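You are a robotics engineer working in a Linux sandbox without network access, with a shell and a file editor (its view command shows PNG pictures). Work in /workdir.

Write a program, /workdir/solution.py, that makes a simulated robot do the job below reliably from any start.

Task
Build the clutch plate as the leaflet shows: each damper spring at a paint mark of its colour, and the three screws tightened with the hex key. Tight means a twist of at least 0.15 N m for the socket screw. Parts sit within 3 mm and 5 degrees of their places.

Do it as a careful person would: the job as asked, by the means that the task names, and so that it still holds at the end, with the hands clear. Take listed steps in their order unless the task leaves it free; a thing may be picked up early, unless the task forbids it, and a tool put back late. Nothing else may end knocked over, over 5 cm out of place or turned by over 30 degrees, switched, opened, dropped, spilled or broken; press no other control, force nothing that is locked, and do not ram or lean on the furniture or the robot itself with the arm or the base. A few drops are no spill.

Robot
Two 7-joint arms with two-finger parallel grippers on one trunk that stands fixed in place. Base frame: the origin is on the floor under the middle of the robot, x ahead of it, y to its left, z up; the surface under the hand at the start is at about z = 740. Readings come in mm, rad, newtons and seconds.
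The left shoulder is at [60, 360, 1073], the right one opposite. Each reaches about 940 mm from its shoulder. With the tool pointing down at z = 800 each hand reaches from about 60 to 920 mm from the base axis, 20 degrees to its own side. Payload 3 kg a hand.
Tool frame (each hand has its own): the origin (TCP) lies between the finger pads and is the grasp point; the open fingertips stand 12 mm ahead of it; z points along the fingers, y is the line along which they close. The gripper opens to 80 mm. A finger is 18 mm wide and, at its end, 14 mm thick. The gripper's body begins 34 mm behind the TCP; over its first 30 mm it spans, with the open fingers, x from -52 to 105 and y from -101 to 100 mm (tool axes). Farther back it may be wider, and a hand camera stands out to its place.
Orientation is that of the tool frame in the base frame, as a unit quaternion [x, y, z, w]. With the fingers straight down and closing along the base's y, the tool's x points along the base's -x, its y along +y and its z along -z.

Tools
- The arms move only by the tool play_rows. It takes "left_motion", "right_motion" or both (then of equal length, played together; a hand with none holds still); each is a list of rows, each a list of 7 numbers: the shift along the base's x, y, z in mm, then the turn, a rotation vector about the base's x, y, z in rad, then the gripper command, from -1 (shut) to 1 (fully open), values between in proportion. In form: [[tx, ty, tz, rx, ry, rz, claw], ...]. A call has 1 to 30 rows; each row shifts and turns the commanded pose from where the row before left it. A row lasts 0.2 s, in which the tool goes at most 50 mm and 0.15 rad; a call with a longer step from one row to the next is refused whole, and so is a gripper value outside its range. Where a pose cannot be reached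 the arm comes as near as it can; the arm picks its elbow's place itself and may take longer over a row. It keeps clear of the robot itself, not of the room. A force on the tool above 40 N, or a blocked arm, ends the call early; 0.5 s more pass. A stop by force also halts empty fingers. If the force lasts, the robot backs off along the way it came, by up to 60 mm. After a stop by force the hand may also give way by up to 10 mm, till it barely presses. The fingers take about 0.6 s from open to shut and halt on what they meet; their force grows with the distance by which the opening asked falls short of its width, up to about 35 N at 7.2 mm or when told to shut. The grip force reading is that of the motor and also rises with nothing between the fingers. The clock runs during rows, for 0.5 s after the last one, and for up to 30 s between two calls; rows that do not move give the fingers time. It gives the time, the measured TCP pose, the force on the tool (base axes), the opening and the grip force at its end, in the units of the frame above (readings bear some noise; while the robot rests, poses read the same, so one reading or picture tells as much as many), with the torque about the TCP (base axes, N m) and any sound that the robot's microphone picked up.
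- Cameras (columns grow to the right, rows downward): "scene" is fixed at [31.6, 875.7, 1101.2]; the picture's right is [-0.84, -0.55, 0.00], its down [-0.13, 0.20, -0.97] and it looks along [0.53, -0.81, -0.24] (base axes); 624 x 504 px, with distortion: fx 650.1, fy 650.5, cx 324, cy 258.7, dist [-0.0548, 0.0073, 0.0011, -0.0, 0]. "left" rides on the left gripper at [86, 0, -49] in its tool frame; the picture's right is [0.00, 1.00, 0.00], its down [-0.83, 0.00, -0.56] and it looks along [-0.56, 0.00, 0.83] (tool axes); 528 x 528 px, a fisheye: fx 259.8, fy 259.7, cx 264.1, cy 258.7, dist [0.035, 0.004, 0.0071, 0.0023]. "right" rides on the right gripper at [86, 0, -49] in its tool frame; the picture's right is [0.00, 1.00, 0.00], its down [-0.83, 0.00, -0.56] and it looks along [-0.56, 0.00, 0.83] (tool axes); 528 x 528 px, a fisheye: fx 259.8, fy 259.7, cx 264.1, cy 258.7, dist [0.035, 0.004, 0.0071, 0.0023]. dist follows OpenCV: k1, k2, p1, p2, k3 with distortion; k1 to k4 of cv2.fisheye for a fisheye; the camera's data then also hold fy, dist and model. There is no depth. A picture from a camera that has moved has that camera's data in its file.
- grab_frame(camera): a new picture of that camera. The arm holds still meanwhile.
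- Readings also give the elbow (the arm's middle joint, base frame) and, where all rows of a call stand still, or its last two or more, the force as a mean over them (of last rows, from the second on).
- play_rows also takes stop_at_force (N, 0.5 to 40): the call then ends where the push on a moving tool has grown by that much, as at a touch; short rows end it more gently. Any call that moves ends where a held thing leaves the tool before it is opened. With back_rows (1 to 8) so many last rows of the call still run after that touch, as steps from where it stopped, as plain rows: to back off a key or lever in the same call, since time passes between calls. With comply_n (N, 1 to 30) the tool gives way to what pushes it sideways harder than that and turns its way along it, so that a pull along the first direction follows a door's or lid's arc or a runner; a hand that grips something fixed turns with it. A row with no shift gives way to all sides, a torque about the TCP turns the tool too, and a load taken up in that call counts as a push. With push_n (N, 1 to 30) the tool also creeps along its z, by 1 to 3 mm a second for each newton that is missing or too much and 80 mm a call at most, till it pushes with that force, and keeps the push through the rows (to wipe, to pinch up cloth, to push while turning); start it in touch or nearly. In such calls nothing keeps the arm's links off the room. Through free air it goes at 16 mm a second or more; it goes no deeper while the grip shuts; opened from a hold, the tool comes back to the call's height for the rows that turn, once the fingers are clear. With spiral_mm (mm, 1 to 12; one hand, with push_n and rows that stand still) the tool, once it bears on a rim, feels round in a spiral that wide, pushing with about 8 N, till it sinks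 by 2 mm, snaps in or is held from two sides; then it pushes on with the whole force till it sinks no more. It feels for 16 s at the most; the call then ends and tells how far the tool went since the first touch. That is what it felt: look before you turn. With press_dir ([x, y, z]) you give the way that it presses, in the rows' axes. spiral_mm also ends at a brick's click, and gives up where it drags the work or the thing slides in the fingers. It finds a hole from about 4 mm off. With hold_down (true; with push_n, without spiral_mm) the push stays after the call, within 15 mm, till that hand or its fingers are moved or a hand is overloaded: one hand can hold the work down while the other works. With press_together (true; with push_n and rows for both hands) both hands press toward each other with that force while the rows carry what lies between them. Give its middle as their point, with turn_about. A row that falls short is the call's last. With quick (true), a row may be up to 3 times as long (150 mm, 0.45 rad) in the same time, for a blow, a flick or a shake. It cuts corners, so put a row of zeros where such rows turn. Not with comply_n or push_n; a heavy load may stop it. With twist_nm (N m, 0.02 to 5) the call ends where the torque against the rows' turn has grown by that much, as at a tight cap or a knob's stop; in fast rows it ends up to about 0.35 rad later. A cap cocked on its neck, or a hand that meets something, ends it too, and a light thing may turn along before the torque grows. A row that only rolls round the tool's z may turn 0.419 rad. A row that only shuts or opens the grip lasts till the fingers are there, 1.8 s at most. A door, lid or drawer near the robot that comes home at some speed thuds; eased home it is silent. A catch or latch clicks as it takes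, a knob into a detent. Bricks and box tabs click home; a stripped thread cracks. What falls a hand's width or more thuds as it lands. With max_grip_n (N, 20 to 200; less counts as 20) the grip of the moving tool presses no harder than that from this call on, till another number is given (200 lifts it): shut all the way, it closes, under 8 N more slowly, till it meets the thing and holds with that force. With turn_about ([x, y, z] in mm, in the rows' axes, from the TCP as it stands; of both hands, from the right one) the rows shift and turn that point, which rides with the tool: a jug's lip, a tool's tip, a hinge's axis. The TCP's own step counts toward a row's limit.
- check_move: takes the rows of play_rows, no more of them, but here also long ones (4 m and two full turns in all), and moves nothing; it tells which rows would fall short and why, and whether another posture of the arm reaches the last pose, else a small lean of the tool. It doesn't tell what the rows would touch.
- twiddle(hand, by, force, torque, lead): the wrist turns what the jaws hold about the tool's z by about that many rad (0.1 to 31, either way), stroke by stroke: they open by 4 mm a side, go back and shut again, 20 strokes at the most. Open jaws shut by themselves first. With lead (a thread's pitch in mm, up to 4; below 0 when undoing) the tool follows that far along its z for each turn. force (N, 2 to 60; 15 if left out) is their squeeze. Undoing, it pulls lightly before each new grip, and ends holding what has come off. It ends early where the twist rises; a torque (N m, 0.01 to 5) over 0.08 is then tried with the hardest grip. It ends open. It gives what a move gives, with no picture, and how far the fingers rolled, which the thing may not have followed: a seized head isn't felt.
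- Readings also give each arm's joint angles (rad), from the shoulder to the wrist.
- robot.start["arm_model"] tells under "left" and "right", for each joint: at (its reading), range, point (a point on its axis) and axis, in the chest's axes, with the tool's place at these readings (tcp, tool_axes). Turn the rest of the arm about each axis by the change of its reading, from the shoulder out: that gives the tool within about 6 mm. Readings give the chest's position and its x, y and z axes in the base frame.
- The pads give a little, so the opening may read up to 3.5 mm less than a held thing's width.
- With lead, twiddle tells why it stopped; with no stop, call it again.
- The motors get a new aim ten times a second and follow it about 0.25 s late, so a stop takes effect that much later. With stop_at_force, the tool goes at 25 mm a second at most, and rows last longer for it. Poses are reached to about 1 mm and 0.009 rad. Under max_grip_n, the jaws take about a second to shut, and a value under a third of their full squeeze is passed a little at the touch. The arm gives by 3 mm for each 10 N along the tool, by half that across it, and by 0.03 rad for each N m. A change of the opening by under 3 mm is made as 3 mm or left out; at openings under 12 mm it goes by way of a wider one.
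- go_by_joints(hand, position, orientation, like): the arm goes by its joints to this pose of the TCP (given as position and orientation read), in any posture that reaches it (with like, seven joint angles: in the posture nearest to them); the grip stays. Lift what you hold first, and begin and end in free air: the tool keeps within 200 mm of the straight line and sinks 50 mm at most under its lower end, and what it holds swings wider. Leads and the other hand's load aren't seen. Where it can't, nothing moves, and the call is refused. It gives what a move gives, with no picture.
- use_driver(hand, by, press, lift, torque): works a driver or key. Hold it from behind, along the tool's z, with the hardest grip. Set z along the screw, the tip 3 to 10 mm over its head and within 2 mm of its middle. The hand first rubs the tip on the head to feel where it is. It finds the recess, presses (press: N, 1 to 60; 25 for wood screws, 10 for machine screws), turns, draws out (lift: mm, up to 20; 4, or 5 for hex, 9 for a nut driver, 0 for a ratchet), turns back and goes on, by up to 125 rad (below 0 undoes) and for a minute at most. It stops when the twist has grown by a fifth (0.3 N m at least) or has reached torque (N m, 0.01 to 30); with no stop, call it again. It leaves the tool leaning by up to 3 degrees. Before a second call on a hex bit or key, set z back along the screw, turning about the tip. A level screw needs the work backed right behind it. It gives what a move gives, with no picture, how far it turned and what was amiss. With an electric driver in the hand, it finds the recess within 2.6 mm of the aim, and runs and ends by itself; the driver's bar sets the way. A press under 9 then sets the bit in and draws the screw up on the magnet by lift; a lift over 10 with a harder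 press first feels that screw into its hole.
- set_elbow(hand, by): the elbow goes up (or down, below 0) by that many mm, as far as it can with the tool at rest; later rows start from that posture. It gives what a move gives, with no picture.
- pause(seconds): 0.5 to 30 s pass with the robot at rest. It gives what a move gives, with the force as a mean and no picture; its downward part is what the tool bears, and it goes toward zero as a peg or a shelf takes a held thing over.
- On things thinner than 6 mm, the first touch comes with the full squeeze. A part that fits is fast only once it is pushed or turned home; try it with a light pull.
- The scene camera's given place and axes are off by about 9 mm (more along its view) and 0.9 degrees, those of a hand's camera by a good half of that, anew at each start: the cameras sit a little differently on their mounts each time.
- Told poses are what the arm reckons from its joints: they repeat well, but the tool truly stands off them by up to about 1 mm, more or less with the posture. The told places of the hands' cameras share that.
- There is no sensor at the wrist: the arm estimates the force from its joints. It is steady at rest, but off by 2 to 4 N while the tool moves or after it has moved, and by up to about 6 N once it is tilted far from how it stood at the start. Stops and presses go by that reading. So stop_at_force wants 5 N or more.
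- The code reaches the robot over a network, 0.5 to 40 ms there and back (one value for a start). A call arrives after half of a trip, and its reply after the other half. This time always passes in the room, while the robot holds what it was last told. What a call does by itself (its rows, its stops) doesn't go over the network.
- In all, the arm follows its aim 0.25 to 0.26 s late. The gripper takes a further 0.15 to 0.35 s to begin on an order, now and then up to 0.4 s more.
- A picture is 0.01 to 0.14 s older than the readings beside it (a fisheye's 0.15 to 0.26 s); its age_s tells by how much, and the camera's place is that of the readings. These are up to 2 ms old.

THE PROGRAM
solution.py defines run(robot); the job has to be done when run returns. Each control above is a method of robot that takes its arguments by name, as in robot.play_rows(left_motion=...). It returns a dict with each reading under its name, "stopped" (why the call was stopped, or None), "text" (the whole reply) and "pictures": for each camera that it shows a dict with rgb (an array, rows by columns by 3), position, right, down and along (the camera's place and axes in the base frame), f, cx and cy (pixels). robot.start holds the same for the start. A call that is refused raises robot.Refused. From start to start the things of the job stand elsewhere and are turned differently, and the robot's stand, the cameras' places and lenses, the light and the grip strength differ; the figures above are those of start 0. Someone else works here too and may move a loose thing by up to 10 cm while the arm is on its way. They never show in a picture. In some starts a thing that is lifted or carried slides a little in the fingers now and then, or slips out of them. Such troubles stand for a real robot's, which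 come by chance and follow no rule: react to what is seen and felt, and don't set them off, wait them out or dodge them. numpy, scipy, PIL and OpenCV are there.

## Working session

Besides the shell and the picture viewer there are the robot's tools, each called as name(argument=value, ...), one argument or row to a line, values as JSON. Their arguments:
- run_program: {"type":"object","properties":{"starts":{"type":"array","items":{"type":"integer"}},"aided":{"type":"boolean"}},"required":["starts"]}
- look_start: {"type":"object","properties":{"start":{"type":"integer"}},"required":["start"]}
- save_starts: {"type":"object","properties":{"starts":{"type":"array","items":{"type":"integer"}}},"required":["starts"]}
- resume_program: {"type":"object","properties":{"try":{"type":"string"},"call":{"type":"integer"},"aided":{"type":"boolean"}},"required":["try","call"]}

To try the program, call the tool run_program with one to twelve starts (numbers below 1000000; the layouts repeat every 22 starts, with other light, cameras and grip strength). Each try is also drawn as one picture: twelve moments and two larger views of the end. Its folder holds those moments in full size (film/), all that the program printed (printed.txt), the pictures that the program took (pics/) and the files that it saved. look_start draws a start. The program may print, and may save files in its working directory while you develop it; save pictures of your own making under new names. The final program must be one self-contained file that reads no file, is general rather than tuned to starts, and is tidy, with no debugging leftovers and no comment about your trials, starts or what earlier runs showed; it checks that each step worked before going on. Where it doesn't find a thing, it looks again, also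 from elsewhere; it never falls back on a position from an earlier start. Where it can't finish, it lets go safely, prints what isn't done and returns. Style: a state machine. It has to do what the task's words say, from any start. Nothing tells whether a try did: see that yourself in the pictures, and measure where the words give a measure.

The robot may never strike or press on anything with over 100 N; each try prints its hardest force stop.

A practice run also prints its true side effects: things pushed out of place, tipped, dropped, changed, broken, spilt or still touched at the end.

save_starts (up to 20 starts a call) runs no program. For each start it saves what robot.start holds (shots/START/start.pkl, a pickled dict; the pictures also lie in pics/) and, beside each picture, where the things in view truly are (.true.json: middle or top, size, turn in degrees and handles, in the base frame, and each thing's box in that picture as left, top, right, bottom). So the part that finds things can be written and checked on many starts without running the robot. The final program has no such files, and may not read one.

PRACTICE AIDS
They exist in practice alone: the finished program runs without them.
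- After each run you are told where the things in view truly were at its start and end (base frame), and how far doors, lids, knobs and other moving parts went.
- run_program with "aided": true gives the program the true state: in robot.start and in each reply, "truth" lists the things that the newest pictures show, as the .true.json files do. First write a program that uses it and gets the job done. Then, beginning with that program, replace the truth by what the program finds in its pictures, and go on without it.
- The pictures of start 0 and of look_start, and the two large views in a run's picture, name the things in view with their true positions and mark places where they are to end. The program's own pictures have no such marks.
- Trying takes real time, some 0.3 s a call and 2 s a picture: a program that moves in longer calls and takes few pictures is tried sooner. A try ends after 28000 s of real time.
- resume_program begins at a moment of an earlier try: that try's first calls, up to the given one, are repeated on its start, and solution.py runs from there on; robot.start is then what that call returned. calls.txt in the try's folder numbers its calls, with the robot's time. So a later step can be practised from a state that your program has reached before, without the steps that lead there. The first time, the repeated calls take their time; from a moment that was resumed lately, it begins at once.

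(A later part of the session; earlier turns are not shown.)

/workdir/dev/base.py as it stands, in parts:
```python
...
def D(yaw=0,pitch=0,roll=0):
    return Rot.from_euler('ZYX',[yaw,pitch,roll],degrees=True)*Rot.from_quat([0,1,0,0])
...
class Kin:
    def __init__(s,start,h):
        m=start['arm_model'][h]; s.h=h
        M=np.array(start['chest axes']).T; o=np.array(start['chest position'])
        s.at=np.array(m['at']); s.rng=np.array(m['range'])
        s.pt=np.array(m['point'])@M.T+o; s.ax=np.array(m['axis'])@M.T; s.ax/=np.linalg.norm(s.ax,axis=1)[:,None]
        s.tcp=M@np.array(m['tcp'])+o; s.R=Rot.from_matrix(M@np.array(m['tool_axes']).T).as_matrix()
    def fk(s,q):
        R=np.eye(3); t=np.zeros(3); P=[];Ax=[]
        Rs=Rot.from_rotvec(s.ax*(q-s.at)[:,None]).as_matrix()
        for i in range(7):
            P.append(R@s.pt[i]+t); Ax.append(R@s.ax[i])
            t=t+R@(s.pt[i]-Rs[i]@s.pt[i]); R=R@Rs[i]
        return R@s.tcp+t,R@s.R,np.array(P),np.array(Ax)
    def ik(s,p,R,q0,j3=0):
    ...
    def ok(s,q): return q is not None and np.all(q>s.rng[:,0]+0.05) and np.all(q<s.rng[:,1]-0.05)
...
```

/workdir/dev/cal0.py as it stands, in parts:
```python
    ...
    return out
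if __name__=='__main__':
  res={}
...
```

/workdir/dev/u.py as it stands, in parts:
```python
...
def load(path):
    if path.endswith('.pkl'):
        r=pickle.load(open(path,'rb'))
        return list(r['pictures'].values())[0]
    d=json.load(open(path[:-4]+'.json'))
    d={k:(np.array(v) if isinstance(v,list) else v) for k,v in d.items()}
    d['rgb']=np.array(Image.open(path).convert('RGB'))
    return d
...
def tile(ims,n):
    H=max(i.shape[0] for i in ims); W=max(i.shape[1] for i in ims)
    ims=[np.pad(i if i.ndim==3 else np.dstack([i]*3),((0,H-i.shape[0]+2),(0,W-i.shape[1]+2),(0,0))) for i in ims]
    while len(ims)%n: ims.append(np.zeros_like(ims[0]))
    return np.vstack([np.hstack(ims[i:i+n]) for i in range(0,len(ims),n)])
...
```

View /workdir/v/a.png

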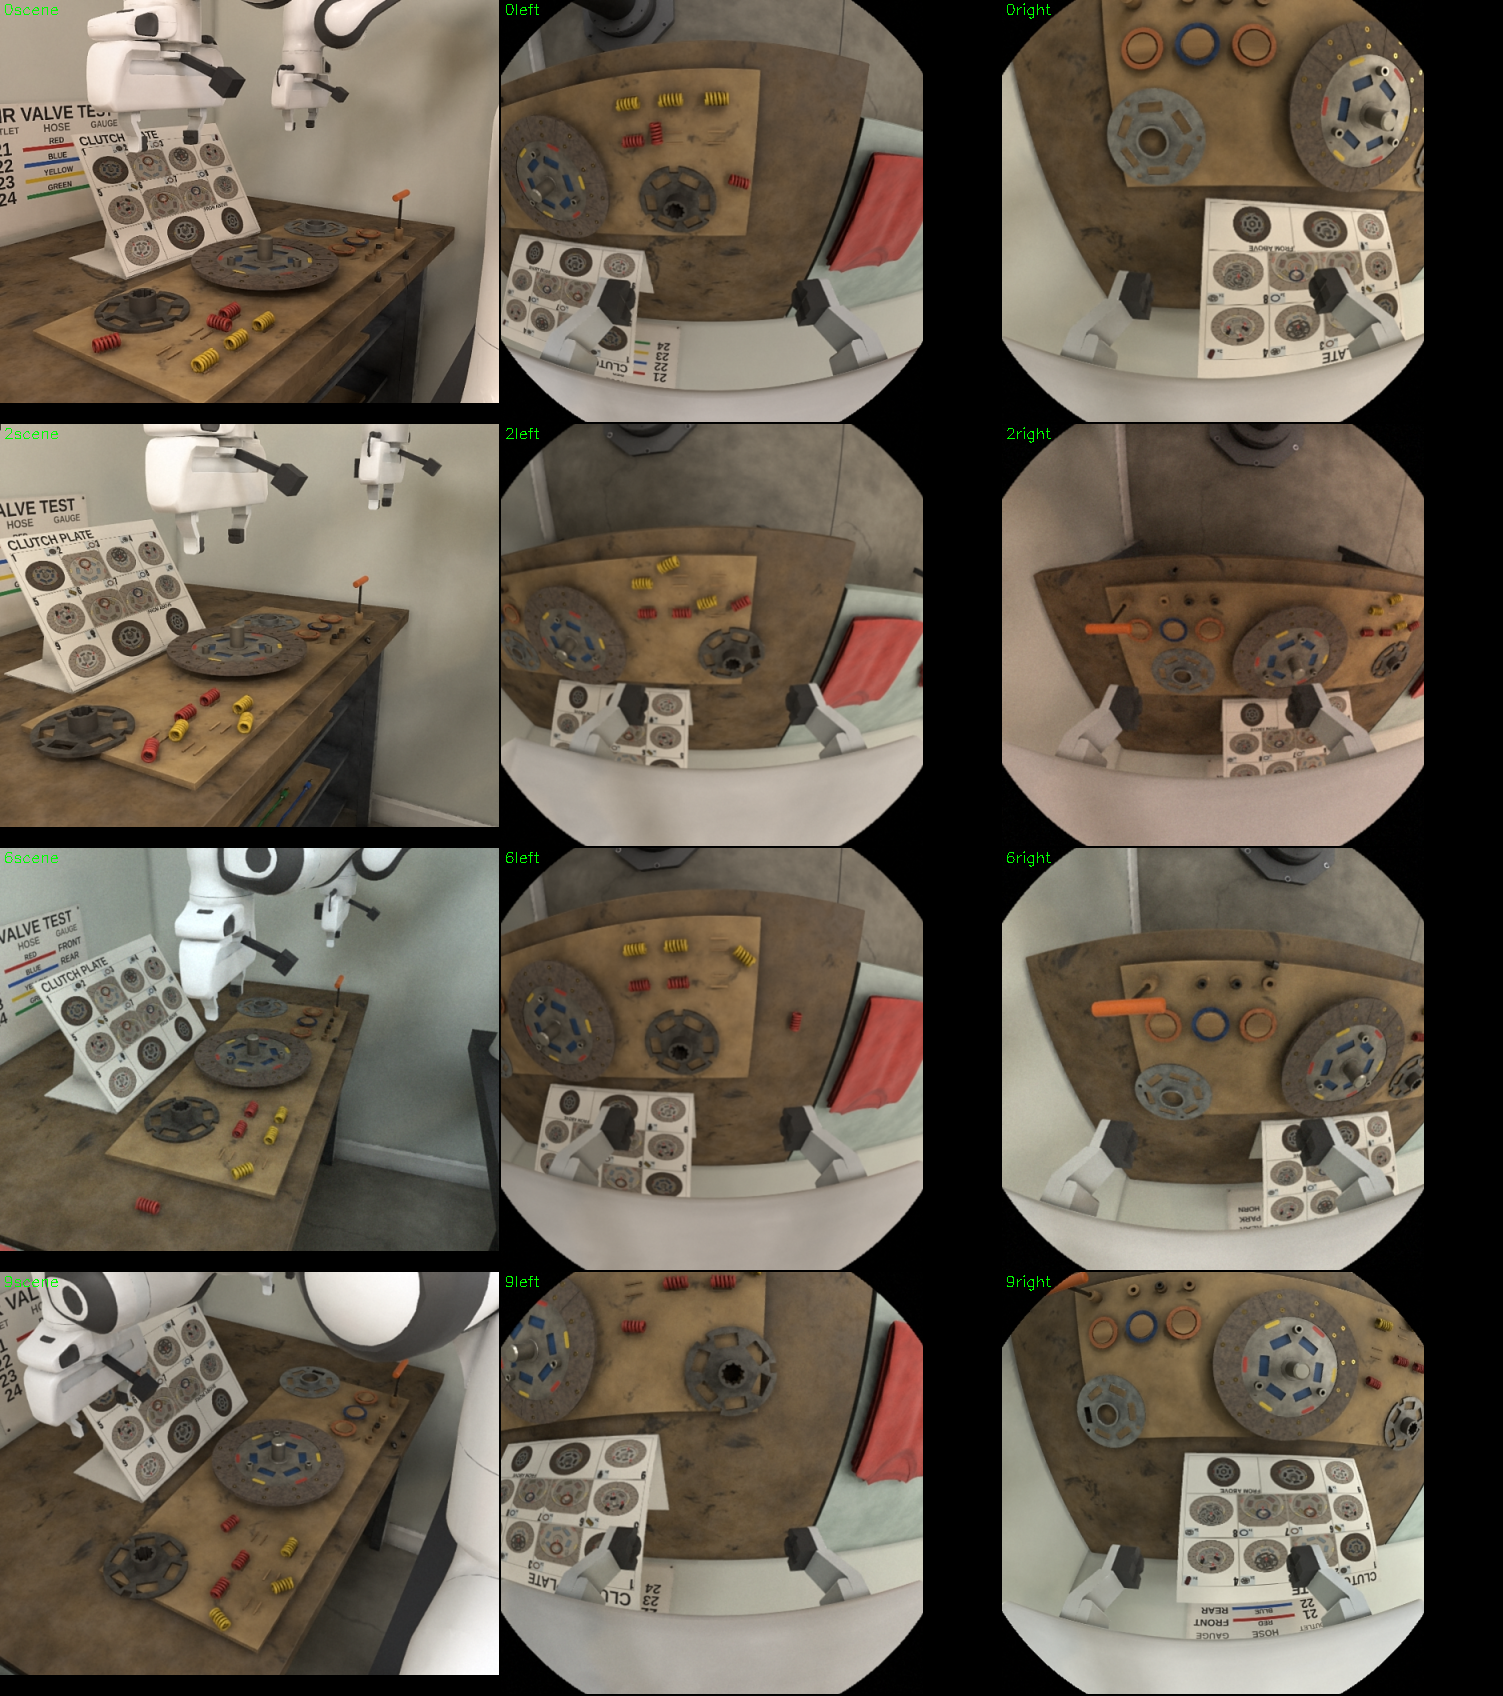

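```bash
cd /workdir/dev; grep -h "^joints" ../runs/00[789]*/printed.txt | head -20; grep -n -B1 -A1 go_by ../runs/009_start0/calls.txt | cut -c1-150 | head -40
cat > t2.py <<'E'
from base import *
st=pickle.load(open('../shots/1/start.pkl','rb'))
K=Kin(st,'right')
np.set_printoptions(precision=2,suppress=True,linewidth=200)
for p,yaw in [((252,-313,757),0),((303,-430,860),90),((303,-430,960),90),((305,-356,778),0),((305,-308,778),0),((373,-420,770),0),((353,-430,860),90),((403,-280,860),90),((403,-280,980),90)]:
    print(p)
    for j3 in [0,-.3,.3,-.6,.6,-.9,.9,-1.2,1.2,-1.5,1.5,-1.8,1.8]:
        q=K.ik(np.array(p,float),D(yaw),[-j3*.7,-0.6,j3,2.8,0,0.8,-1],j3)
        if q is not None:
            x,M,P,Ax=K.fk(q); print('  ',j3,q,P[3].round(0),K.ok(q))
E
python t2.py
```

```text
joints left [ 480  400 1000] [ 0.   0.  -0.3] [0.    0.002 0.   ] [-0.086, -0.281, -0.009, 2.576, -0.003, 0.848, -0.091] [52.2, 360.1, 1399.1] None
joints right [ 472.3 -270.3  930. ] [ 80.  -22.7 174.3] [ 0.019 -0.316 -1.479] [0.913, -0.342, -0.661, 2.314, -0.534, 0.991, -0.941] [72.9, -425.9, 1392.9] stopped (right hand): the arm was blocked; the commanded pose is now the measured one
joints right [546.2  69.6 900. ] [-0.3  0.5 -0.5] [ 0.003 -0.     0.003] [0.681, 0.504, 0.049, 1.824, -0.031, 0.812, -0.829] [232.0, -214.9, 1310.0] None
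joints right [ 500 -200 1000] [ 0.1 -0.5  0.2] [ 0.    -0.004  0.   ] [0.443, -0.145, -0.094, 2.433, -0.019, 0.85, -0.684] [95.0, -351.9, 1397.9] None
joints left [580 313 850] [-0.1  0.  -0.4] [-0.     0.002 -0.   ] [0.15, 0.304, -0.058, 2.321, 0.035, 0.518, 0.119] [231.8, 339.0, 1349.8] None
joints left [545.6  70.  875. ] [-0.3 -0.3  0.1] [ 0.    -0.002 -0.006] [0.588, 0.342, -0.049, 2.168, 0.024, 0.63, 0.517] [215.1, 261.1, 1343.0] None
joints left [482.3 269.  880. ] [-0.1  0.2  0. ] [ 0.    -0.003 -0.   ] [0.187, 0.024, 0.026, 2.627, -0.003, 0.489, -1.356] [148.0, 341.2, 1387.1] None
joints left [500.6  96.  870. ] [-0.3 -0.7  0.3] [-0.003 -0.002 -0.002] [0.314, 0.241, 0.22, 2.356, -0.098, 0.55, -1.485] [200.9, 294.8, 1361.0] None
joints left [471.3 310.  880. ] [ 0.1  0.3 -0.2] [ 0.002 -0.002  0.002] [0.173, -0.017, -0.052, 2.684, -0.007, 0.473, 0.127] [137.0, 351.0, 1390.0] None
joints left [545.6  18.  870. ] [-0.1  0.  -0.2] [ 0.002  0.004 -0.002] [0.75, 0.424, -0.14, 2.054, 0.091, 0.672, 0.552] [217.2, 229.0, 1326.8] None
joints left [559.3 445.  880. ] [ 0.   0.  -0.1] [-0.    -0.003 -0.002] [-0.82, 0.246, 0.634, 2.372, -0.262, 0.583, -1.887] [192.2, 430.0, 1362.9] None
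joints left [590.6  96.  870. ] [0.4 0.3 0.2] [ 0.001  0.002 -0.003] [0.452, 0.417, 0.009, 2.059, -0.003, 0.668, -0.586] [243.1, 270.0, 1328.9] None
joints left [420.3 269.  880. ] [-0.4  0.4 -0.1] [-0.     0.003 -0.   ] [0.258, -0.126, -0.012, 2.817, -0.002, 0.452, -1.323] [100.9, 350.0, 1397.1] None
joints left [500.6  44.  870. ] [-0.3 -0.1  0.2] [-0.004 -0.002 -0.   ] [1.047, 0.328, -0.415, 2.25, 0.236, 0.6, -0.59] [175.1, 225.8, 1348.0] None
joints left [420.3 337.  880. ] [-0.1  0.5  0.2] [-0.001  0.001 -0.   ] [0.918, -0.241, -0.953, 2.834, -0.426, 0.489, -1.21] [96.0, 424.1, 1391.2] None
joints left [545.6 122.  870. ] [ 0.  -0.2  0.2] [ 0.    -0.006 -0.01 ] [1.421, 0.517, -0.953, 2.224, 0.663, 0.709, -0.005] [156.0, 174.1, 1324.2] None
joints left [420.3 405.  880. ] [-0.1  0.3  0. ] [ 0.    -0.003 -0.003] [0.846, -0.274, -1.084, 2.822, -0.517, 0.504, -1.335] [83.1, 444.9, 1388.0] None
joints left [590.6  44.  870. ] [ 0.2  0.1 -0.5] [0. 0. 0.] [2.562, -1.333, -1.71, 1.859, -1.379, 1.374, -0.85] [363.8, 461.0, 1136.0] None
joints left [ 480  400 1000] [ 0.2  0.1 -0.1] [ 0.004 -0.002  0.   ] [1.002, -0.576, -1.073, 2.541, -0.613, 0.993, 0.37] [46.0, 516.0, 1359.0] None
joints right [ 472.3 -120.3  930. ] [-0.2  0.   0.3] [-0.001  0.001  0.001] [0.541, 0.012, -0.014, 2.461, -0.002, 0.668, -1.044] [135.0, -315.8, 1388.0] None
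1:1 1.4 s go_by_joints
2:2 5.6 s go_by_joints
3-3 6.7 s play_rows
--
10-10 15.3 s grab_frame
11:11 17.3 s go_by_joints
12-12 18.5 s play_rows
--
18-18 23.0 s grab_frame
19:19 24.9 s go_by_joints
20:20 26.5 s go_by_joints
21-21 27.6 s play_rows
--
35-35 41.4 s grab_frame
36:36 42.8 s go_by_joints
37-37 44.1 s play_rows
--
45-45 53.7 s grab_frame
46:46 57.0 s go_by_joints
47-47 58.1 s play_rows
--
54-54 66.0 s grab_frame
55:55 67.2 s go_by_joints
56-56 68.7 s play_rows
--
63-63 75.7 s play_rows
64:64 78.5 s go_by_joints
65-65 79.4 s play_rows
--
72-72 87.2 s grab_frame
73:73 89.6 s go_by_joints
74-74 91.9 s play_rows
--
86-86 104.3 s play_rows
87:87 108.3 s go_by_joints
88-88 109.2 s play_rows
--
95-95 116.9 s grab_frame
96:96 119.7 s go_by_joints
97-97 121.2 s play_rows
(252, -313, 757)
   0 [ 0.24  0.29 -0.    3.22  0.   -0.37  0.24] [ 225. -320. 1352.] False
   -0.3 [ 0.47  0.3  -0.3   3.21 -0.25 -0.37  0.42] [ 222. -304. 1351.] False
   0.3 [ 0.01  0.3   0.3   3.21  0.25 -0.37  0.06] [ 230. -335. 1351.] False
   -0.6 [ 0.71  0.35 -0.6   3.19 -0.53 -0.39  0.64] [ 222. -283. 1346.] False
   0.6 [-0.23  0.35  0.6   3.19  0.53 -0.39 -0.15] [ 240. -354. 1346.] False
   -0.9 [ 0.96  0.5  -0.9   3.13 -0.91 -0.49  0.98] [ 225. -237. 1327.] False
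   0.9 [-0.48  0.5   0.9   3.13  0.91 -0.49 -0.5 ] [ 263. -393. 1327.] False
(303, -430, 860)
   0 [-0.28 -0.41  0.    3.18 -0.    0.37 -1.85] [  12. -346. 1396.] False
   -0.3 [-0.11 -0.42 -0.3   3.18 -0.33  0.38 -1.66] [   2. -378. 1394.] False
   0.3 [-0.45 -0.42  0.3   3.18  0.33  0.38 -2.05] [  20. -314. 1394.] False
   -0.6 [ 0.08 -0.44 -0.6   3.16 -0.62  0.43 -1.47] [ -10. -412. 1388.] False
   0.6 [-0.64 -0.44  0.6   3.16  0.62  0.43 -2.23] [  28. -279. 1388.] False
   -0.9 [ 0.29 -0.51 -0.9   3.13 -0.88  0.52 -1.31] [ -28. -453. 1373.] False
   0.9 [-0.85 -0.52  0.9   3.13  0.88  0.52 -2.4 ] [  35. -234. 1373.] False
   -1.2 [ 0.5  -0.7  -1.2   3.09 -1.15  0.72 -1.14] [ -61. -514. 1335.] False
   1.2 [-1.06 -0.7   1.2   3.09  1.15  0.72 -2.56] [  39. -166. 1335.] False
   -1.5 [ 0.66 -1.24 -1.5   3.06 -1.47  1.25 -1.  ] [-124. -608. 1180.] False
   1.5 [-1.22 -1.24  1.5   3.06  1.47  1.25 -2.7 ] [  36.  -52. 1180.] False
   -1.8 [ 0.59 -2.11 -1.8   3.07 -1.84  2.09 -1.06] [-113. -573.  895.] False
   1.8 [-1.15 -2.11  1.8   3.07  1.84  2.09 -2.64] [ 27. -88. 895.] False
(303, -430, 960)
   0 [-0.28 -0.87  0.    3.11  0.    0.9  -1.85] [-121. -308. 1340.] False
   -0.3 [-0.06 -0.89 -0.3   3.1  -0.29  0.93 -1.65] [-137. -372. 1333.] False
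   0.3 [-0.5  -0.89  0.3   3.1   0.29  0.93 -2.05] [-101. -245. 1333.] False
   -0.6 [ 0.17 -0.97 -0.6   3.08 -0.58  1.02 -1.44] [-151. -444. 1307.] False
   0.6 [-0.73 -0.97  0.6   3.08  0.58  1.03 -2.26] [ -74. -176. 1307.] False
   -0.9 [ 0.44 -1.17 -0.9   3.04 -0.87  1.24 -1.21] [-158. -534. 1243.] False
   0.9 [-1.   -1.17  0.9   3.04  0.87  1.24 -2.49] [ -32.  -97. 1243.] False
   -1.2 [ 0.85 -1.89 -1.2   2.97 -1.26  1.95 -0.89] [ -85. -644. 1003.] False
   1.2 [-1.42 -1.89  1.2   2.97  1.26  1.95 -2.81] [  88.  -42. 1002.] False
(305, -356, 778)
   0 [ 0.02  0.13  0.    3.14  0.   -0.12  0.02] [ 182. -358. 1376.] False
   -0.3 [ 0.21  0.13 -0.3   3.13 -0.33 -0.12  0.24] [ 183. -359. 1376.] False
   0.3 [-0.18  0.13  0.3   3.13  0.33 -0.12 -0.21] [ 183. -357. 1376.] False
   -0.9 [ 0.63  0.36 -0.9   2.87 -1.7  -0.28  1.47] [ 227. -319. 1351.] True
   0.9 [-0.59  0.36  0.9   2.88  1.7  -0.28 -1.43] [ 228. -395. 1351.] True
   -1.2 [ 1.03  0.72 -1.2   2.89 -1.51 -0.66  1.42] [ 245. -202. 1291.] False
(305, -308, 778)
   0 [ 0.21  0.13  0.    3.12  0.   -0.11  0.21] [ 180. -335. 1376.] False
   -0.3 [ 0.39  0.14 -0.3   3.11 -0.38 -0.11  0.47] [ 182. -336. 1375.] False
   0.3 [ 0.03  0.14  0.3   3.11  0.39 -0.11 -0.06] [ 181. -332. 1375.] False
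   -0.9 [ 0.83  0.38 -0.9   2.84 -1.75 -0.3   1.73] [ 219. -282. 1348.] True
   -1.2 [ 1.23  0.74 -1.2   2.86 -1.52 -0.68  1.65] [ 212. -164. 1286.] False
(373, -420, 770)
   0 [-0.19  0.23 -0.    2.92 -0.   -0.01 -0.19] [ 210. -389. 1362.] True
   -0.3 [ 0.37  0.28 -0.3   2.83  1.04  0.09 -0.96] [ 220. -325. 1355.] True
   0.3 [-0.74  0.28  0.3   2.83 -1.04  0.09  0.59] [ 196. -452. 1355.] True
   0.6 [-1.09  0.34  0.6   2.8  -1.25  0.2   0.73] [ 180. -488. 1348.] True
   0.9 [-1.43  0.48  0.9   2.77 -1.42  0.37  0.82] [ 151. -539. 1330.] True
   1.2 [-1.85  0.97  1.2   2.77 -1.66  0.88  0.84] [  59. -648. 1227.] True
(353, -430, 860)
   0 [-0.23 -0.24  0.    3.04 -0.    0.35 -1.81] [  64. -361. 1400.] False
   -0.3 [-0.   -0.25 -0.3   3.03 -0.21  0.36 -1.67] [  58. -384. 1399.] False
   0.3 [-0.47 -0.25  0.3   3.03  0.21  0.36 -1.94] [  69. -337. 1399.] False
   -0.6 [ 0.23 -0.28 -0.6   3.02 -0.43  0.38 -1.52] [  51. -410. 1396.] False
   0.6 [-0.7  -0.28  0.6   3.02  0.43  0.38 -2.09] [  75. -311. 1396.] False
   -0.9 [ 0.47 -0.33 -0.9   3.   -0.65  0.43 -1.37] [  41. -442. 1389.] False
   0.9 [-0.93 -0.33  0.9   3.    0.65  0.43 -2.24] [  80. -278. 1389.] False
   -1.2 [ 0.7  -0.46 -1.2   2.97 -0.92  0.55 -1.19] [  22. -492. 1369.] True
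   1.2 [-1.17 -0.46  1.2   2.97  0.93  0.55 -2.42] [  86. -225. 1369.] True
   -1.5 [ 0.9  -1.01 -1.5   2.91 -1.36  1.04 -0.94] [ -40. -618. 1246.] True
   1.5 [-1.37 -1.01  1.5   2.91  1.36  1.04 -2.67] [  87.  -85. 1246.] True
   -1.8 [ 0.8  -2.39 -1.8   2.94 -1.99  2.32 -1.05] [ -24. -561.  830.] False
   1.8 [-1.27 -2.39  1.8   2.94  1.99  2.32 -2.57] [  76. -142.  830.] False
(403, -280, 860)
   0 [ 0.23 -0.1  -0.    2.88 -0.    0.37 -1.34] [ 108. -349. 1396.] True
   -0.3 [ 0.51 -0.11 -0.3   2.88 -0.09  0.37 -1.28] [ 111. -360. 1396.] True
   0.3 [-0.05 -0.11  0.3   2.88  0.09  0.37 -1.4 ] [ 105. -338. 1396.] True
   -0.6 [ 0.78 -0.12 -0.6   2.88 -0.19  0.37 -1.21] [ 113. -373. 1395.] True
   0.6 [-0.32 -0.12  0.6   2.88  0.19  0.37 -1.47] [ 102. -325. 1395.] True
   -0.9 [ 1.05 -0.15 -0.9   2.87 -0.33  0.39 -1.11] [ 117. -391. 1393.] True
   0.9 [-0.59 -0.16  0.9   2.87  0.33  0.39 -1.57] [  98. -307. 1393.] True
   -1.2 [ 1.3  -0.23 -1.2   2.85 -0.54  0.43 -0.97] [ 123. -422. 1388.] True
   1.2 [-0.84 -0.23  1.2   2.85  0.54  0.43 -1.72] [  89. -277. 1388.] True
   -1.5 [ 1.51 -0.52 -1.5   2.8  -0.99  0.63 -0.66] [ 134. -515. 1351.] True
   1.5 [-1.05 -0.52  1.5   2.8   0.99  0.63 -2.02] [  57. -188. 1351.] True
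   -1.8 [ 1.39 -2.71 -1.8   2.82 -2.32  2.56 -0.77] [ 118. -487.  778.] False
   1.8 [-0.93 -2.71  1.8   2.82  2.32  2.56 -1.92] [  56. -220.  778.] False
(403, -280, 980)
   0 [ 0.23 -0.48 -0.    2.81  0.    0.81 -1.34] [  -9. -376. 1392.] True
   -0.3 [ 0.51 -0.49 -0.3   2.8  -0.19  0.82 -1.2 ] [   2. -421. 1389.] True
   0.3 [-0.05 -0.49  0.3   2.8   0.19  0.82 -1.49] [ -19. -332. 1389.] True
   -0.6 [ 0.79 -0.56 -0.6   2.79 -0.4   0.87 -1.04] [  16. -471. 1377.] True
   0.6 [-0.33 -0.56  0.6   2.79  0.4   0.87 -1.65] [ -29. -280. 1377.] True
   -0.9 [ 1.08 -0.71 -0.9   2.77 -0.66  0.98 -0.84] [  39. -539. 1345.] True
   0.9 [-0.63 -0.71  0.9   2.77  0.66  0.98 -1.84] [ -38. -209. 1345.] True
   -1.2 [ 1.49 -1.31 -1.2   2.7  -1.13  1.49 -0.49] [ 114. -663. 1183.] True
   1.2 [-1.04 -1.31  1.2   2.7   1.13  1.49 -2.19] [ -25.  -65. 1183.] True
```

```bash
cd /workdir/dev; cat > t3.py <<'E'
from base import *
np.set_printoptions(precision=2,suppress=True,linewidth=200)
def dot(a,b): return (a*b).sum(-1)
def ik(S,rng,p,R,n=90):
    x,y,z=R.T
    q7=np.tile(np.linspace(*rng[6],n),4); branch=np.repeat([1,1,-1,-1],n); flip=np.repeat([1,-1,1,-1],n)
    u=np.outer(np.sin(q7),y)-np.outer(np.cos(q7),x)
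    v=p-207*z-88*u-S
    with np.errstate(invalid='ignore'):
        q4=0.467+np.arccos((dot(v,v)-326.6**2-392.8**2)/(2*326.6*392.8))
        c4,s4=np.cos(q4),np.sin(q4)
        along=384+316*c4+82.5*s4
        q6=np.arctan2(dot(v,u),v@z)+branch*np.arccos(along/np.hypot(dot(v,u),v@z))
    a5=np.outer(np.cos(q6),z)+np.sin(q6)[:,None]*u
    e5=(v-along[:,None]*a5)/(82.5*c4-82.5-316*s4)[:,None]
    a4=np.cross(a5,e5); a3=c4[:,None]*a5-s4[:,None]*e5
    q1=np.arctan2(flip*a3[:,1],flip*a3[:,0]); q2=flip*np.arccos(np.clip(a3[:,2],-1,1))
    a2=np.c_[-np.sin(q1),np.cos(q1),0*q1]; a6=np.cross(u,z)
    q3=np.arctan2(dot(np.cross(a2,a4),a3),dot(a2,a4)); q5=np.arctan2(dot(np.cross(a4,a6),a5),dot(a4,a6))
    q=np.c_[q1,q2,q3,q4,q5,(q6+1.5)%(2*np.pi)-1.5,q7]
    E=S+316*a3+82.5*np.cross(a4,a3)
    m=np.minimum(q-rng[:,0],rng[:,1]-q).min(1)
    return q,E,m
if __name__=='__main__':
    st=pickle.load(open('../shots/1/start.pkl','rb'))
    print(st['arm_model']['left'])
    for h in ['left','right']:
        K=Kin(st,h); p=np.array([500,100.,850]); R=D(40,10,20)
        q,E,m=ik(K.pt[0],K.rng,p,R.as_matrix())
        for i in np.where(m>0)[0][::6]:
            x,M,P,Ax=K.fk(q[i]); print(q[i],x-p,Rot.from_matrix(M@R.as_matrix().T).as_rotvec(),E[i]-P[3])
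    K=Kin(st,'right')
    for p,yaw in [((252,-313,757),0),((303,-430,860),90),((303,-430,860),-90),((303,-430,900),90),((305,-356,778),0),((353,-430,860),90)]:
        print(p,yaw)
        q,E,m=ik(K.pt[0],K.rng,np.array(p,float),D(yaw).as_matrix(),60)
        for i in np.where((m>-0.0)&(np.abs(q[:,2])<2)&(E[:,2]>1000))[0]: print('  ',q[i],E[i].round(0),m[i].round(2))
E
python t3.py
```

```text
{'at': [0.20979, 0.09512, 0.12601, 2.11098, -0.01414, 0.93637, 0.34313], 'range': [[-2.86234, 2.86234], [-1.72788, 1.72788], [-2.86234, 2.86234], [0.10472, 3.03687], [-2.86234, 2.86234], [-0.57596, 3.12414], [-3.64774, 2.07694]], 'point': [[60.0, 360.0, 0.0], [60.0, 360.0, 0.0], [89.4, 353.8, 314.6], [166.9, 326.6, 306.8], [504.5, 207.0, 145.6], [504.5, 207.0, 145.6], [587.3, 177.3, 38.6]], 'axis': [[0.0, 0.0, -1.0], [0.2082, 0.9781, 0.0], [-0.0929, 0.0198, -0.9955], [0.3289, 0.9443, -0.0119], [-0.7582, 0.2716, 0.5928], [0.3369, 0.9416, -0.0005], [0.0002, 0.0005, 1.0]], 'slides': [False, False, False, False, False, False, False], 'tcp': [587.3, 177.3, -61.4], 'tool_axes': [[-1.0, 0.0005, 0.0002], [0.0005, 1.0, -0.0005], [-0.0002, -0.0005, -1.0]]}
[ 0.67  1.61 -1.57  1.94  1.31  1.84 -1.98] [ -0.08 520.13  -0.12] [-0.73 -0.   -1.22] [ -0.06 264.39   0.13]
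[ 0.39  0.71 -0.98  2.02  0.57  1.18 -1.59] [ -0.03 520.06  -0.06] [-0.73 -0.   -1.22] [-0.05 57.92  0.06]
[-0.4   0.43 -0.12  2.05  0.02  1.05 -1.2 ] [ -0.05 520.06   0.02] [-0.73 -0.   -1.22] [   0.05 -180.79   -0.  ]
[-1.33  0.63  0.86  2.02 -0.53  1.17 -0.82] [ -0.11 520.     0.01] [-0.73 -0.   -1.22] [   0.11 -417.46   -0.04]
[-1.7   1.43  1.49  1.95 -1.24  1.75 -0.43] [ -0.13 519.99   0.04] [-0.73 -0.   -1.22] [   0.2  -644.18   -0.07]
[-2.68 -0.8   2.07  2.01  0.66  1.23 -1.65] [ -0.14 519.97  -0.05] [-0.73 -0.   -1.22] [ 0.03 99.33  0.03]
[ 1.81 -0.63 -2.28  2.02 -0.53  1.17 -0.82] [  0.01 519.94   0.06] [-0.73 -0.   -1.22] [   0.01 -417.39   -0.08]
[ 1.44 -1.43 -1.66  1.95 -1.24  1.75 -0.43] [ -0.02 520.02   0.1 ] [-0.73 -0.   -1.22] [   0.09 -644.19   -0.13]
[ 1.52  1.   -1.05  1.66  1.19  1.41 -0.56] [-0.21  0.07 -0.04] [0. 0. 0.] [0.1  0.06 0.01]
[ 0.64  0.64  0.1   1.73  0.36  0.97 -0.17] [-0.22  0.11  0.01] [0. 0. 0.] [ 0.1  -0.    0.02]
[ 0.03  0.85  0.81  1.73 -0.28  0.95  0.21] [-0.25  0.11 -0.01] [ 0. -0.  0.] [ 0.08 -0.06  0.03]
[-0.28  1.42  1.38  1.67 -1.04  1.3   0.6 ] [-0.27  0.08 -0.06] [-0.  0.  0.] [ 0.07 -0.1   0.04]
[-2.75 -0.68 -2.76  1.74  0.14  0.94 -0.05] [-0.24  0.1   0.05] [ 0. -0.  0.] [ 0.12 -0.01 -0.01]
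(252, -313, 757) 0
   [ 0.09  0.33 -0.04  2.79 -2.68 -0.03 -3.55] [ 240. -348. 1346.] 0.1
   [ 0.12  0.33 -0.04  2.78 -2.75 -0.04 -3.45] [ 240. -342. 1345.] 0.11
   [ 0.14  0.33 -0.04  2.77 -2.82 -0.04 -3.36] [ 240. -337. 1344.] 0.04
   [ 0.33  0.34  0.04  2.77  2.85 -0.04 -2.48] [ 231. -299. 1344.] 0.02
   [ 0.35  0.33  0.04  2.77  2.78 -0.04 -2.39] [ 229. -294. 1345.] 0.08
   [ 0.38  0.33  0.04  2.78  2.71 -0.03 -2.29] [ 226. -290. 1345.] 0.15
   [ 0.41  0.33  0.04  2.79  2.64 -0.03 -2.19] [ 223. -285. 1346.] 0.22
   [ 0.45  0.32  0.03  2.81  2.57 -0.02 -2.1 ] [ 220. -280. 1347.] 0.23
   [ 0.5   0.32  0.01  2.82  2.51 -0.01 -2.  ] [ 215. -275. 1348.] 0.22
   [ 0.55  0.31 -0.01  2.84  2.44  0.01 -1.9 ] [ 210. -269. 1348.] 0.2
   [ 0.62  0.31 -0.05  2.85  2.37  0.02 -1.8 ] [ 205. -263. 1349.] 0.19
   [ 0.7   0.3  -0.11  2.87  2.3   0.04 -1.71] [ 198. -256. 1350.] 0.17
   [ 0.81  0.3  -0.18  2.89  2.24  0.07 -1.61] [ 190. -247. 1351.] 0.15
   [ 0.94  0.3  -0.28  2.91  2.18  0.1  -1.51] [ 180. -237. 1351.] 0.13
   [ 1.1   0.31 -0.41  2.93  2.12  0.14 -1.42] [ 167. -224. 1350.] 0.11
   [ 1.29  0.34 -0.56  2.95  2.06  0.2  -1.32] [ 150. -209. 1348.] 0.09
   [ 1.49  0.38 -0.72  2.97  2.02  0.28 -1.22] [ 128. -189. 1343.] 0.07
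   [ 1.7   0.46 -0.87  2.99  1.98  0.38 -1.12] [  98. -166. 1333.] 0.04
   [ 1.9   0.57 -0.99  3.02  1.97  0.51 -1.03] [  59. -141. 1315.] 0.02
   [-1.44  0.59  1.    3.02 -1.97  0.53  1.49] [ 157. -562. 1311.] 0.02
   [-1.25  0.47  0.89  3.   -1.98  0.39  1.59] [ 181. -520. 1331.] 0.04
   [-1.05  0.39  0.75  2.97 -2.01  0.29  1.69] [ 197. -485. 1342.] 0.06
   [-0.84  0.34  0.58  2.95 -2.06  0.21  1.79] [ 209. -456. 1348.] 0.08
   [-0.64  0.32  0.43  2.93 -2.11  0.15  1.88] [ 217. -434. 1350.] 0.11
   [-0.48  0.31  0.3   2.91 -2.17  0.11  1.98] [ 222. -417. 1351.] 0.1
(303, -430, 860) 90
   [ 1.04  0.39 -1.54  2.73 -2.33 -0.55  0.33] [ 194. -297. 1364.] 0.02
   [ 1.01  0.34 -1.51  2.71 -2.41 -0.52  0.43] [ 188. -310. 1369.] 0.05
   [ 0.99  0.29 -1.46  2.7  -2.5  -0.5   0.52] [ 184. -322. 1373.] 0.08
   [ 0.95  0.25 -1.4   2.68 -2.58 -0.48  0.62] [ 180. -333. 1376.] 0.1
   [ 0.9   0.21 -1.33  2.67 -2.67 -0.46  0.72] [ 176. -342. 1378.] 0.11
   [ 0.83  0.18 -1.24  2.66 -2.75 -0.45  0.82] [ 173. -351. 1379.] 0.11
   [ 0.74  0.15 -1.12  2.65 -2.83 -0.44  0.91] [ 171. -360. 1380.] 0.03
   [-1.32  0.15  1.14  2.65  2.81 -0.44  1.69] [ 153. -421. 1380.] 0.05
   [-1.41  0.18  1.26  2.66  2.73 -0.45  1.79] [ 151. -430. 1379.] 0.12
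   [-1.47  0.22  1.34  2.67  2.65 -0.47  1.88] [ 149. -439. 1377.] 0.11
   [-1.52  0.26  1.41  2.69  2.57 -0.48  1.98] [ 146. -449. 1375.] 0.09
   [-2.11 -0.39  1.6   2.73 -2.33 -0.55  0.33] [ 194. -297. 1364.] 0.02
   [-2.13 -0.34  1.64  2.71 -2.41 -0.52  0.43] [ 188. -310. 1369.] 0.05
   [-2.15 -0.29  1.68  2.7  -2.5  -0.5   0.52] [ 184. -322. 1373.] 0.08
   [-2.19 -0.25  1.74  2.68 -2.58 -0.48  0.62] [ 180. -333. 1376.] 0.1
   [-2.24 -0.21  1.81  2.67 -2.67 -0.46  0.72] [ 176. -342. 1378.] 0.11
   [-2.31 -0.18  1.91  2.66 -2.75 -0.45  0.82] [ 173. -351. 1379.] 0.11
   [ 1.82 -0.15 -2.    2.65  2.81 -0.44  1.69] [ 153. -421. 1380.] 0.05
   [ 1.73 -0.18 -1.88  2.66  2.73 -0.45  1.79] [ 151. -430. 1379.] 0.12
   [ 1.67 -0.22 -1.8   2.67  2.65 -0.47  1.88] [ 149. -439. 1377.] 0.11
   [ 1.62 -0.26 -1.73  2.69  2.57 -0.48  1.98] [ 146. -449. 1375.] 0.09
(303, -430, 860) -90
   [ 1.03  0.37 -1.53  2.72 -2.36 -0.54 -2.77] [ 192. -302. 1366.] 0.04
   [ 1.01  0.32 -1.49  2.71 -2.45 -0.51 -2.68] [ 186. -315. 1371.] 0.06
   [ 0.97  0.27 -1.44  2.69 -2.53 -0.49 -2.58] [ 182. -326. 1374.] 0.09
   [ 0.93  0.23 -1.37  2.68 -2.62 -0.47 -2.48] [ 178. -337. 1377.] 0.1
   [ 0.88  0.2  -1.3   2.67 -2.7  -0.46 -2.39] [ 175. -346. 1378.] 0.12
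   [ 0.8   0.17 -1.19  2.66 -2.78 -0.45 -2.29] [ 172. -355. 1380.] 0.08
   [ 0.69  0.14 -1.06  2.65 -2.86 -0.44 -2.19] [ 170. -363. 1381.] 0.0
   [-1.36  0.16  1.19  2.66  2.78 -0.45 -1.42] [ 152. -424. 1380.] 0.08
   [-1.44  0.2   1.29  2.67  2.7  -0.46 -1.32] [ 150. -433. 1378.] 0.12
   [-1.49  0.23  1.37  2.68  2.62 -0.47 -1.22] [ 148. -443. 1377.] 0.1
   [-1.53  0.27  1.44  2.69  2.53 -0.49 -1.12] [ 145. -453. 1374.] 0.09
   [-1.57  0.32  1.49  2.71  2.45 -0.51 -1.03] [ 143. -465. 1371.] 0.07
   [-1.59  0.37  1.53  2.72  2.36 -0.54 -0.93] [ 141. -479. 1367.] 0.04
   [-1.61  0.43  1.56  2.74  2.27 -0.58 -0.83] [ 138. -495. 1360.] 0.0
   [-2.11 -0.37  1.61  2.72 -2.36 -0.54 -2.77] [ 192. -302. 1366.] 0.04
   [-2.14 -0.32  1.65  2.71 -2.45 -0.51 -2.68] [ 186. -315. 1371.] 0.06
   [-2.17 -0.27  1.7   2.69 -2.53 -0.49 -2.58] [ 182. -326. 1374.] 0.09
   [-2.21 -0.23  1.77  2.68 -2.62 -0.47 -2.48] [ 178. -337. 1377.] 0.1
   [-2.26 -0.2   1.85  2.67 -2.7  -0.46 -2.39] [ 175. -346. 1378.] 0.12
   [-2.34 -0.17  1.95  2.66 -2.78 -0.45 -2.29] [ 172. -355. 1380.] 0.08
   [ 1.78 -0.16 -1.95  2.66  2.78 -0.45 -1.42] [ 152. -424. 1380.] 0.08
   [ 1.71 -0.2  -1.85  2.67  2.7  -0.46 -1.32] [ 150. -433. 1378.] 0.12
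   [ 1.65 -0.23 -1.77  2.68  2.62 -0.47 -1.22] [ 148. -443. 1377.] 0.1
   [ 1.61 -0.27 -1.71  2.69  2.53 -0.49 -1.12] [ 145. -453. 1374.] 0.09
   [ 1.58 -0.32 -1.65  2.71  2.45 -0.51 -1.03] [ 143. -465. 1371.] 0.07
   [ 1.55 -0.37 -1.61  2.72  2.36 -0.54 -0.93] [ 141. -479. 1367.] 0.04
   [ 1.54 -0.43 -1.58  2.74  2.27 -0.58 -0.83] [ 138. -495. 1360.] 0.0
(303, -430, 900) 90
   [ 1.48  0.17 -1.87  2.65 -2.83 -0.57  0.91] [ 141. -337. 1388.] 0.01
   [-2.03  0.18  1.86  2.65  2.81 -0.57  1.69] [ 116. -425. 1388.] 0.01
   [-1.66 -0.17  1.27  2.65 -2.83 -0.57  0.91] [ 141. -337. 1388.] 0.01
   [ 1.11 -0.18 -1.28  2.65  2.81 -0.57  1.69] [ 116. -425. 1388.] 0.01
(305, -356, 778) 0
   [ 0.11  0.32 -0.2   2.64 -2.8  -0.19 -3.55] [ 238. -357. 1347.] 0.06
   [-0.08  0.32  0.21  2.65  2.79 -0.19 -2.68] [ 238. -358. 1347.] 0.08
   [-0.11  0.32  0.26  2.66  2.71 -0.19 -2.58] [ 237. -358. 1348.] 0.15
   [-0.13  0.32  0.3   2.67  2.63 -0.19 -2.48] [ 236. -358. 1348.] 0.23
   [-0.15  0.32  0.35  2.68  2.55 -0.19 -2.39] [ 235. -359. 1349.] 0.31
   [-0.18  0.32  0.39  2.69  2.47 -0.19 -2.29] [ 234. -359. 1349.] 0.34
   [-0.2   0.32  0.43  2.71  2.4  -0.19 -2.19] [ 233. -360. 1350.] 0.33
   [-0.23  0.31  0.48  2.73  2.31 -0.19 -2.1 ] [ 232. -361. 1351.] 0.31
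   [-0.26  0.31  0.52  2.75  2.23 -0.2  -2.  ] [ 231. -362. 1352.] 0.29
   [-0.29  0.31  0.57  2.77  2.15 -0.2  -1.9 ] [ 229. -364. 1352.] 0.27
   [-0.33  0.31  0.62  2.79  2.06 -0.2  -1.8 ] [ 228. -366. 1353.] 0.25
   [-0.37  0.31  0.67  2.81  1.98 -0.21 -1.71] [ 227. -369. 1354.] 0.23
   [-0.42  0.32  0.73  2.83  1.89 -0.22 -1.61] [ 226. -374. 1354.] 0.2
   [-0.49  0.33  0.8   2.86  1.79 -0.24 -1.51] [ 226. -381. 1354.] 0.18
   [-0.63  0.37  0.93  2.88  1.68 -0.3  -1.42] [ 229. -401. 1350.] 0.16
   [ 1.27  0.28 -0.82  2.95  1.59  0.2  -1.12] [ 160. -244. 1361.] 0.08
   [ 1.9   0.86 -1.24  2.98  1.76  0.82 -1.03] [  51.  -92. 1259.] 0.06
   [ 2.07  1.25 -1.22  3.    1.88  1.21 -0.93] [ -20.  -52. 1145.] 0.04
   [ 2.2   1.54 -1.15  3.02  1.99  1.5  -0.83] [ -66.  -60. 1047.] 0.01
   [-2.23  1.67  1.1   3.04 -2.05  1.62  0.82] [ -73. -651. 1005.] 0.0
   [-2.11  1.42  1.18  3.01 -1.94  1.37  0.91] [ -36. -672. 1090.] 0.02
   [-1.97  1.08  1.24  2.99 -1.82  1.04  1.01] [  20. -659. 1198.] 0.05
   [-1.74  0.63  1.2   2.97 -1.7   0.59  1.11] [ 101. -581. 1310.] 0.07
   [ 0.58  0.34 -0.86  2.87 -1.74 -0.26  1.49] [ 226. -326. 1352.] 0.17
   [ 0.49  0.32 -0.77  2.85 -1.84 -0.23  1.59] [ 225. -338. 1354.] 0.19
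   [ 0.43  0.31 -0.7   2.82 -1.93 -0.21  1.69] [ 226. -343. 1354.] 0.21
   [ 0.38  0.31 -0.64  2.8  -2.02 -0.21  1.79] [ 227. -347. 1354.] 0.24
   [ 0.34  0.31 -0.6   2.78 -2.1  -0.2   1.88] [ 228. -349. 1353.] 0.19
   [ 0.31  0.31 -0.55  2.76 -2.19 -0.2   1.98] [ 230. -351. 1352.] 0.1
   [-1.24 -0.86  1.9   2.98  1.76  0.82 -1.03] [  51.  -92. 1259.] 0.06
   [-1.07 -1.25  1.92  3.    1.88  1.21 -0.93] [ -20.  -52. 1145.] 0.04
   [-0.94 -1.54  2.    3.02  1.99  1.5  -0.83] [ -66.  -60. 1047.] 0.01
   [ 1.03 -1.42 -1.96  3.01 -1.94  1.37  0.91] [ -36. -672. 1090.] 0.02
   [ 1.18 -1.08 -1.9   2.99 -1.82  1.04  1.01] [  20. -659. 1198.] 0.05
   [ 1.4  -0.63 -1.94  2.97 -1.7   0.59  1.11] [ 101. -581. 1310.] 0.07
   [ 0.95  0.22 -0.54  2.95  1.55  0.11 -1.12] [ 174. -273. 1367.] 0.08
   [ 0.03  0.19  0.33  2.98  1.38 -0.06 -1.03] [ 194. -329. 1369.] 0.06
   [-0.14  0.19  0.48  3.    1.27 -0.09 -0.93] [ 195. -341. 1370.] 0.04
   [-0.22  0.19  0.54  3.02  1.15 -0.1  -0.83] [ 194. -346. 1370.] 0.01
   [ 0.28  0.18 -0.55  3.04 -1.09 -0.11  0.82] [ 194. -367. 1371.] 0.0
   [ 0.22  0.19 -0.52  3.01 -1.2  -0.1   0.91] [ 196. -372. 1370.] 0.02
   [ 0.11  0.19 -0.43  2.99 -1.32 -0.08  1.01] [ 196. -379. 1369.] 0.05
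   [-0.17  0.18 -0.17  2.97 -1.44 -0.03  1.11] [ 193. -397. 1369.] 0.07
(353, -430, 860) 90
   [ 0.75  0.35 -1.16  2.54 -2.5  -0.55  0.62] [ 214. -320. 1359.] 0.02
   [ 0.68  0.31 -1.06  2.52 -2.59 -0.53  0.72] [ 210. -332. 1362.] 0.04
   [ 0.59  0.27 -0.95  2.51 -2.68 -0.52  0.82] [ 207. -343. 1364.] 0.06
   [ 0.48  0.24 -0.82  2.5  -2.77 -0.5   0.91] [ 204. -353. 1366.] 0.07
   [ 0.35  0.22 -0.67  2.49 -2.85 -0.49  1.01] [ 202. -363. 1367.] 0.01
   [-0.86  0.23  0.71  2.49  2.83 -0.5   1.69] [ 187. -424. 1367.] 0.03
   [-0.98  0.25  0.86  2.5   2.74 -0.51  1.79] [ 185. -434. 1366.] 0.07
   [-1.08  0.28  0.98  2.51  2.66 -0.52  1.88] [ 183. -444. 1364.] 0.06
   [-1.17  0.32  1.09  2.53  2.57 -0.54  1.98] [ 181. -456. 1361.] 0.04
   [-2.39 -0.35  1.98  2.54 -2.5  -0.55  0.62] [ 214. -320. 1359.] 0.02
   [ 1.77  1.03 -1.64  2.91  1.37  1.06 -2.68] [  87.  -80. 1239.] 0.13
   [ 1.83  0.7  -1.74  2.93  1.18  0.76 -2.58] [  89. -153. 1324.] 0.1
   [ 1.91  0.53 -1.86  2.96  1.02  0.61 -2.48] [  88. -201. 1357.] 0.08
   [ 2.02  0.43 -1.99  2.98  0.87  0.52 -2.39] [  85. -237. 1375.] 0.06
   [-2.48  0.43  1.99  2.98 -0.87  0.52 -1.22] [  27. -481. 1374.] 0.06
   [-2.38  0.54  1.86  2.96 -1.02  0.61 -1.12] [  13. -515. 1357.] 0.08
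   [-2.3   0.71  1.74  2.93 -1.18  0.76 -1.03] [  -9. -559. 1323.] 0.1
   [-2.24  1.05  1.63  2.91 -1.38  1.07 -0.93] [ -43. -624. 1236.] 0.13
   [-1.37 -1.03  1.51  2.91  1.37  1.06 -2.68] [  87.  -80. 1239.] 0.13
   [-1.31 -0.7   1.4   2.93  1.18  0.76 -2.58] [  89. -153. 1324.] 0.1
   [-1.23 -0.53  1.28  2.96  1.02  0.61 -2.48] [  88. -201. 1357.] 0.08
   [-1.13 -0.43  1.15  2.98  0.87  0.52 -2.39] [  85. -237. 1375.] 0.06
   [-1.   -0.36  0.99  2.99  0.73  0.45 -2.29] [  82. -266. 1385.] 0.04
   [-0.87 -0.31  0.81  3.01  0.58  0.41 -2.19] [  79. -289. 1391.] 0.03
   [-0.71 -0.28  0.62  3.02  0.44  0.38 -2.1 ] [  75. -310. 1395.] 0.02
   [-0.56 -0.26  0.42  3.03  0.29  0.36 -2.  ] [  72. -328. 1398.] 0.01
   [-0.39 -0.25  0.21  3.03  0.15  0.35 -1.9 ] [  68. -345. 1399.] 0.0
   [-0.23 -0.24 -0.    3.04 -0.    0.35 -1.8 ] [  64. -361. 1400.] 0.0
   [-0.07 -0.25 -0.21  3.03 -0.15  0.35 -1.71] [  60. -377. 1399.] 0.0
   [ 0.09 -0.26 -0.42  3.03 -0.3   0.36 -1.61] [  56. -394. 1398.] 0.01
   [ 0.25 -0.28 -0.62  3.02 -0.44  0.38 -1.51] [  51. -412. 1395.] 0.02
   [ 0.4  -0.31 -0.82  3.01 -0.59  0.41 -1.42] [  45. -432. 1391.] 0.03
   [ 0.54 -0.36 -0.99  2.99 -0.73  0.46 -1.32] [  37. -454. 1385.] 0.04
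   [ 0.66 -0.43 -1.15  2.98 -0.87  0.52 -1.22] [  27. -481. 1374.] 0.06
   [ 0.76 -0.54 -1.29  2.96 -1.02  0.61 -1.12] [  13. -515. 1357.] 0.08
   [ 0.84 -0.71 -1.4   2.93 -1.18  0.76 -1.03] [  -9. -559. 1323.] 0.1
   [ 0.9  -1.05 -1.51  2.91 -1.38  1.07 -0.93] [ -43. -624. 1236.] 0.13
```

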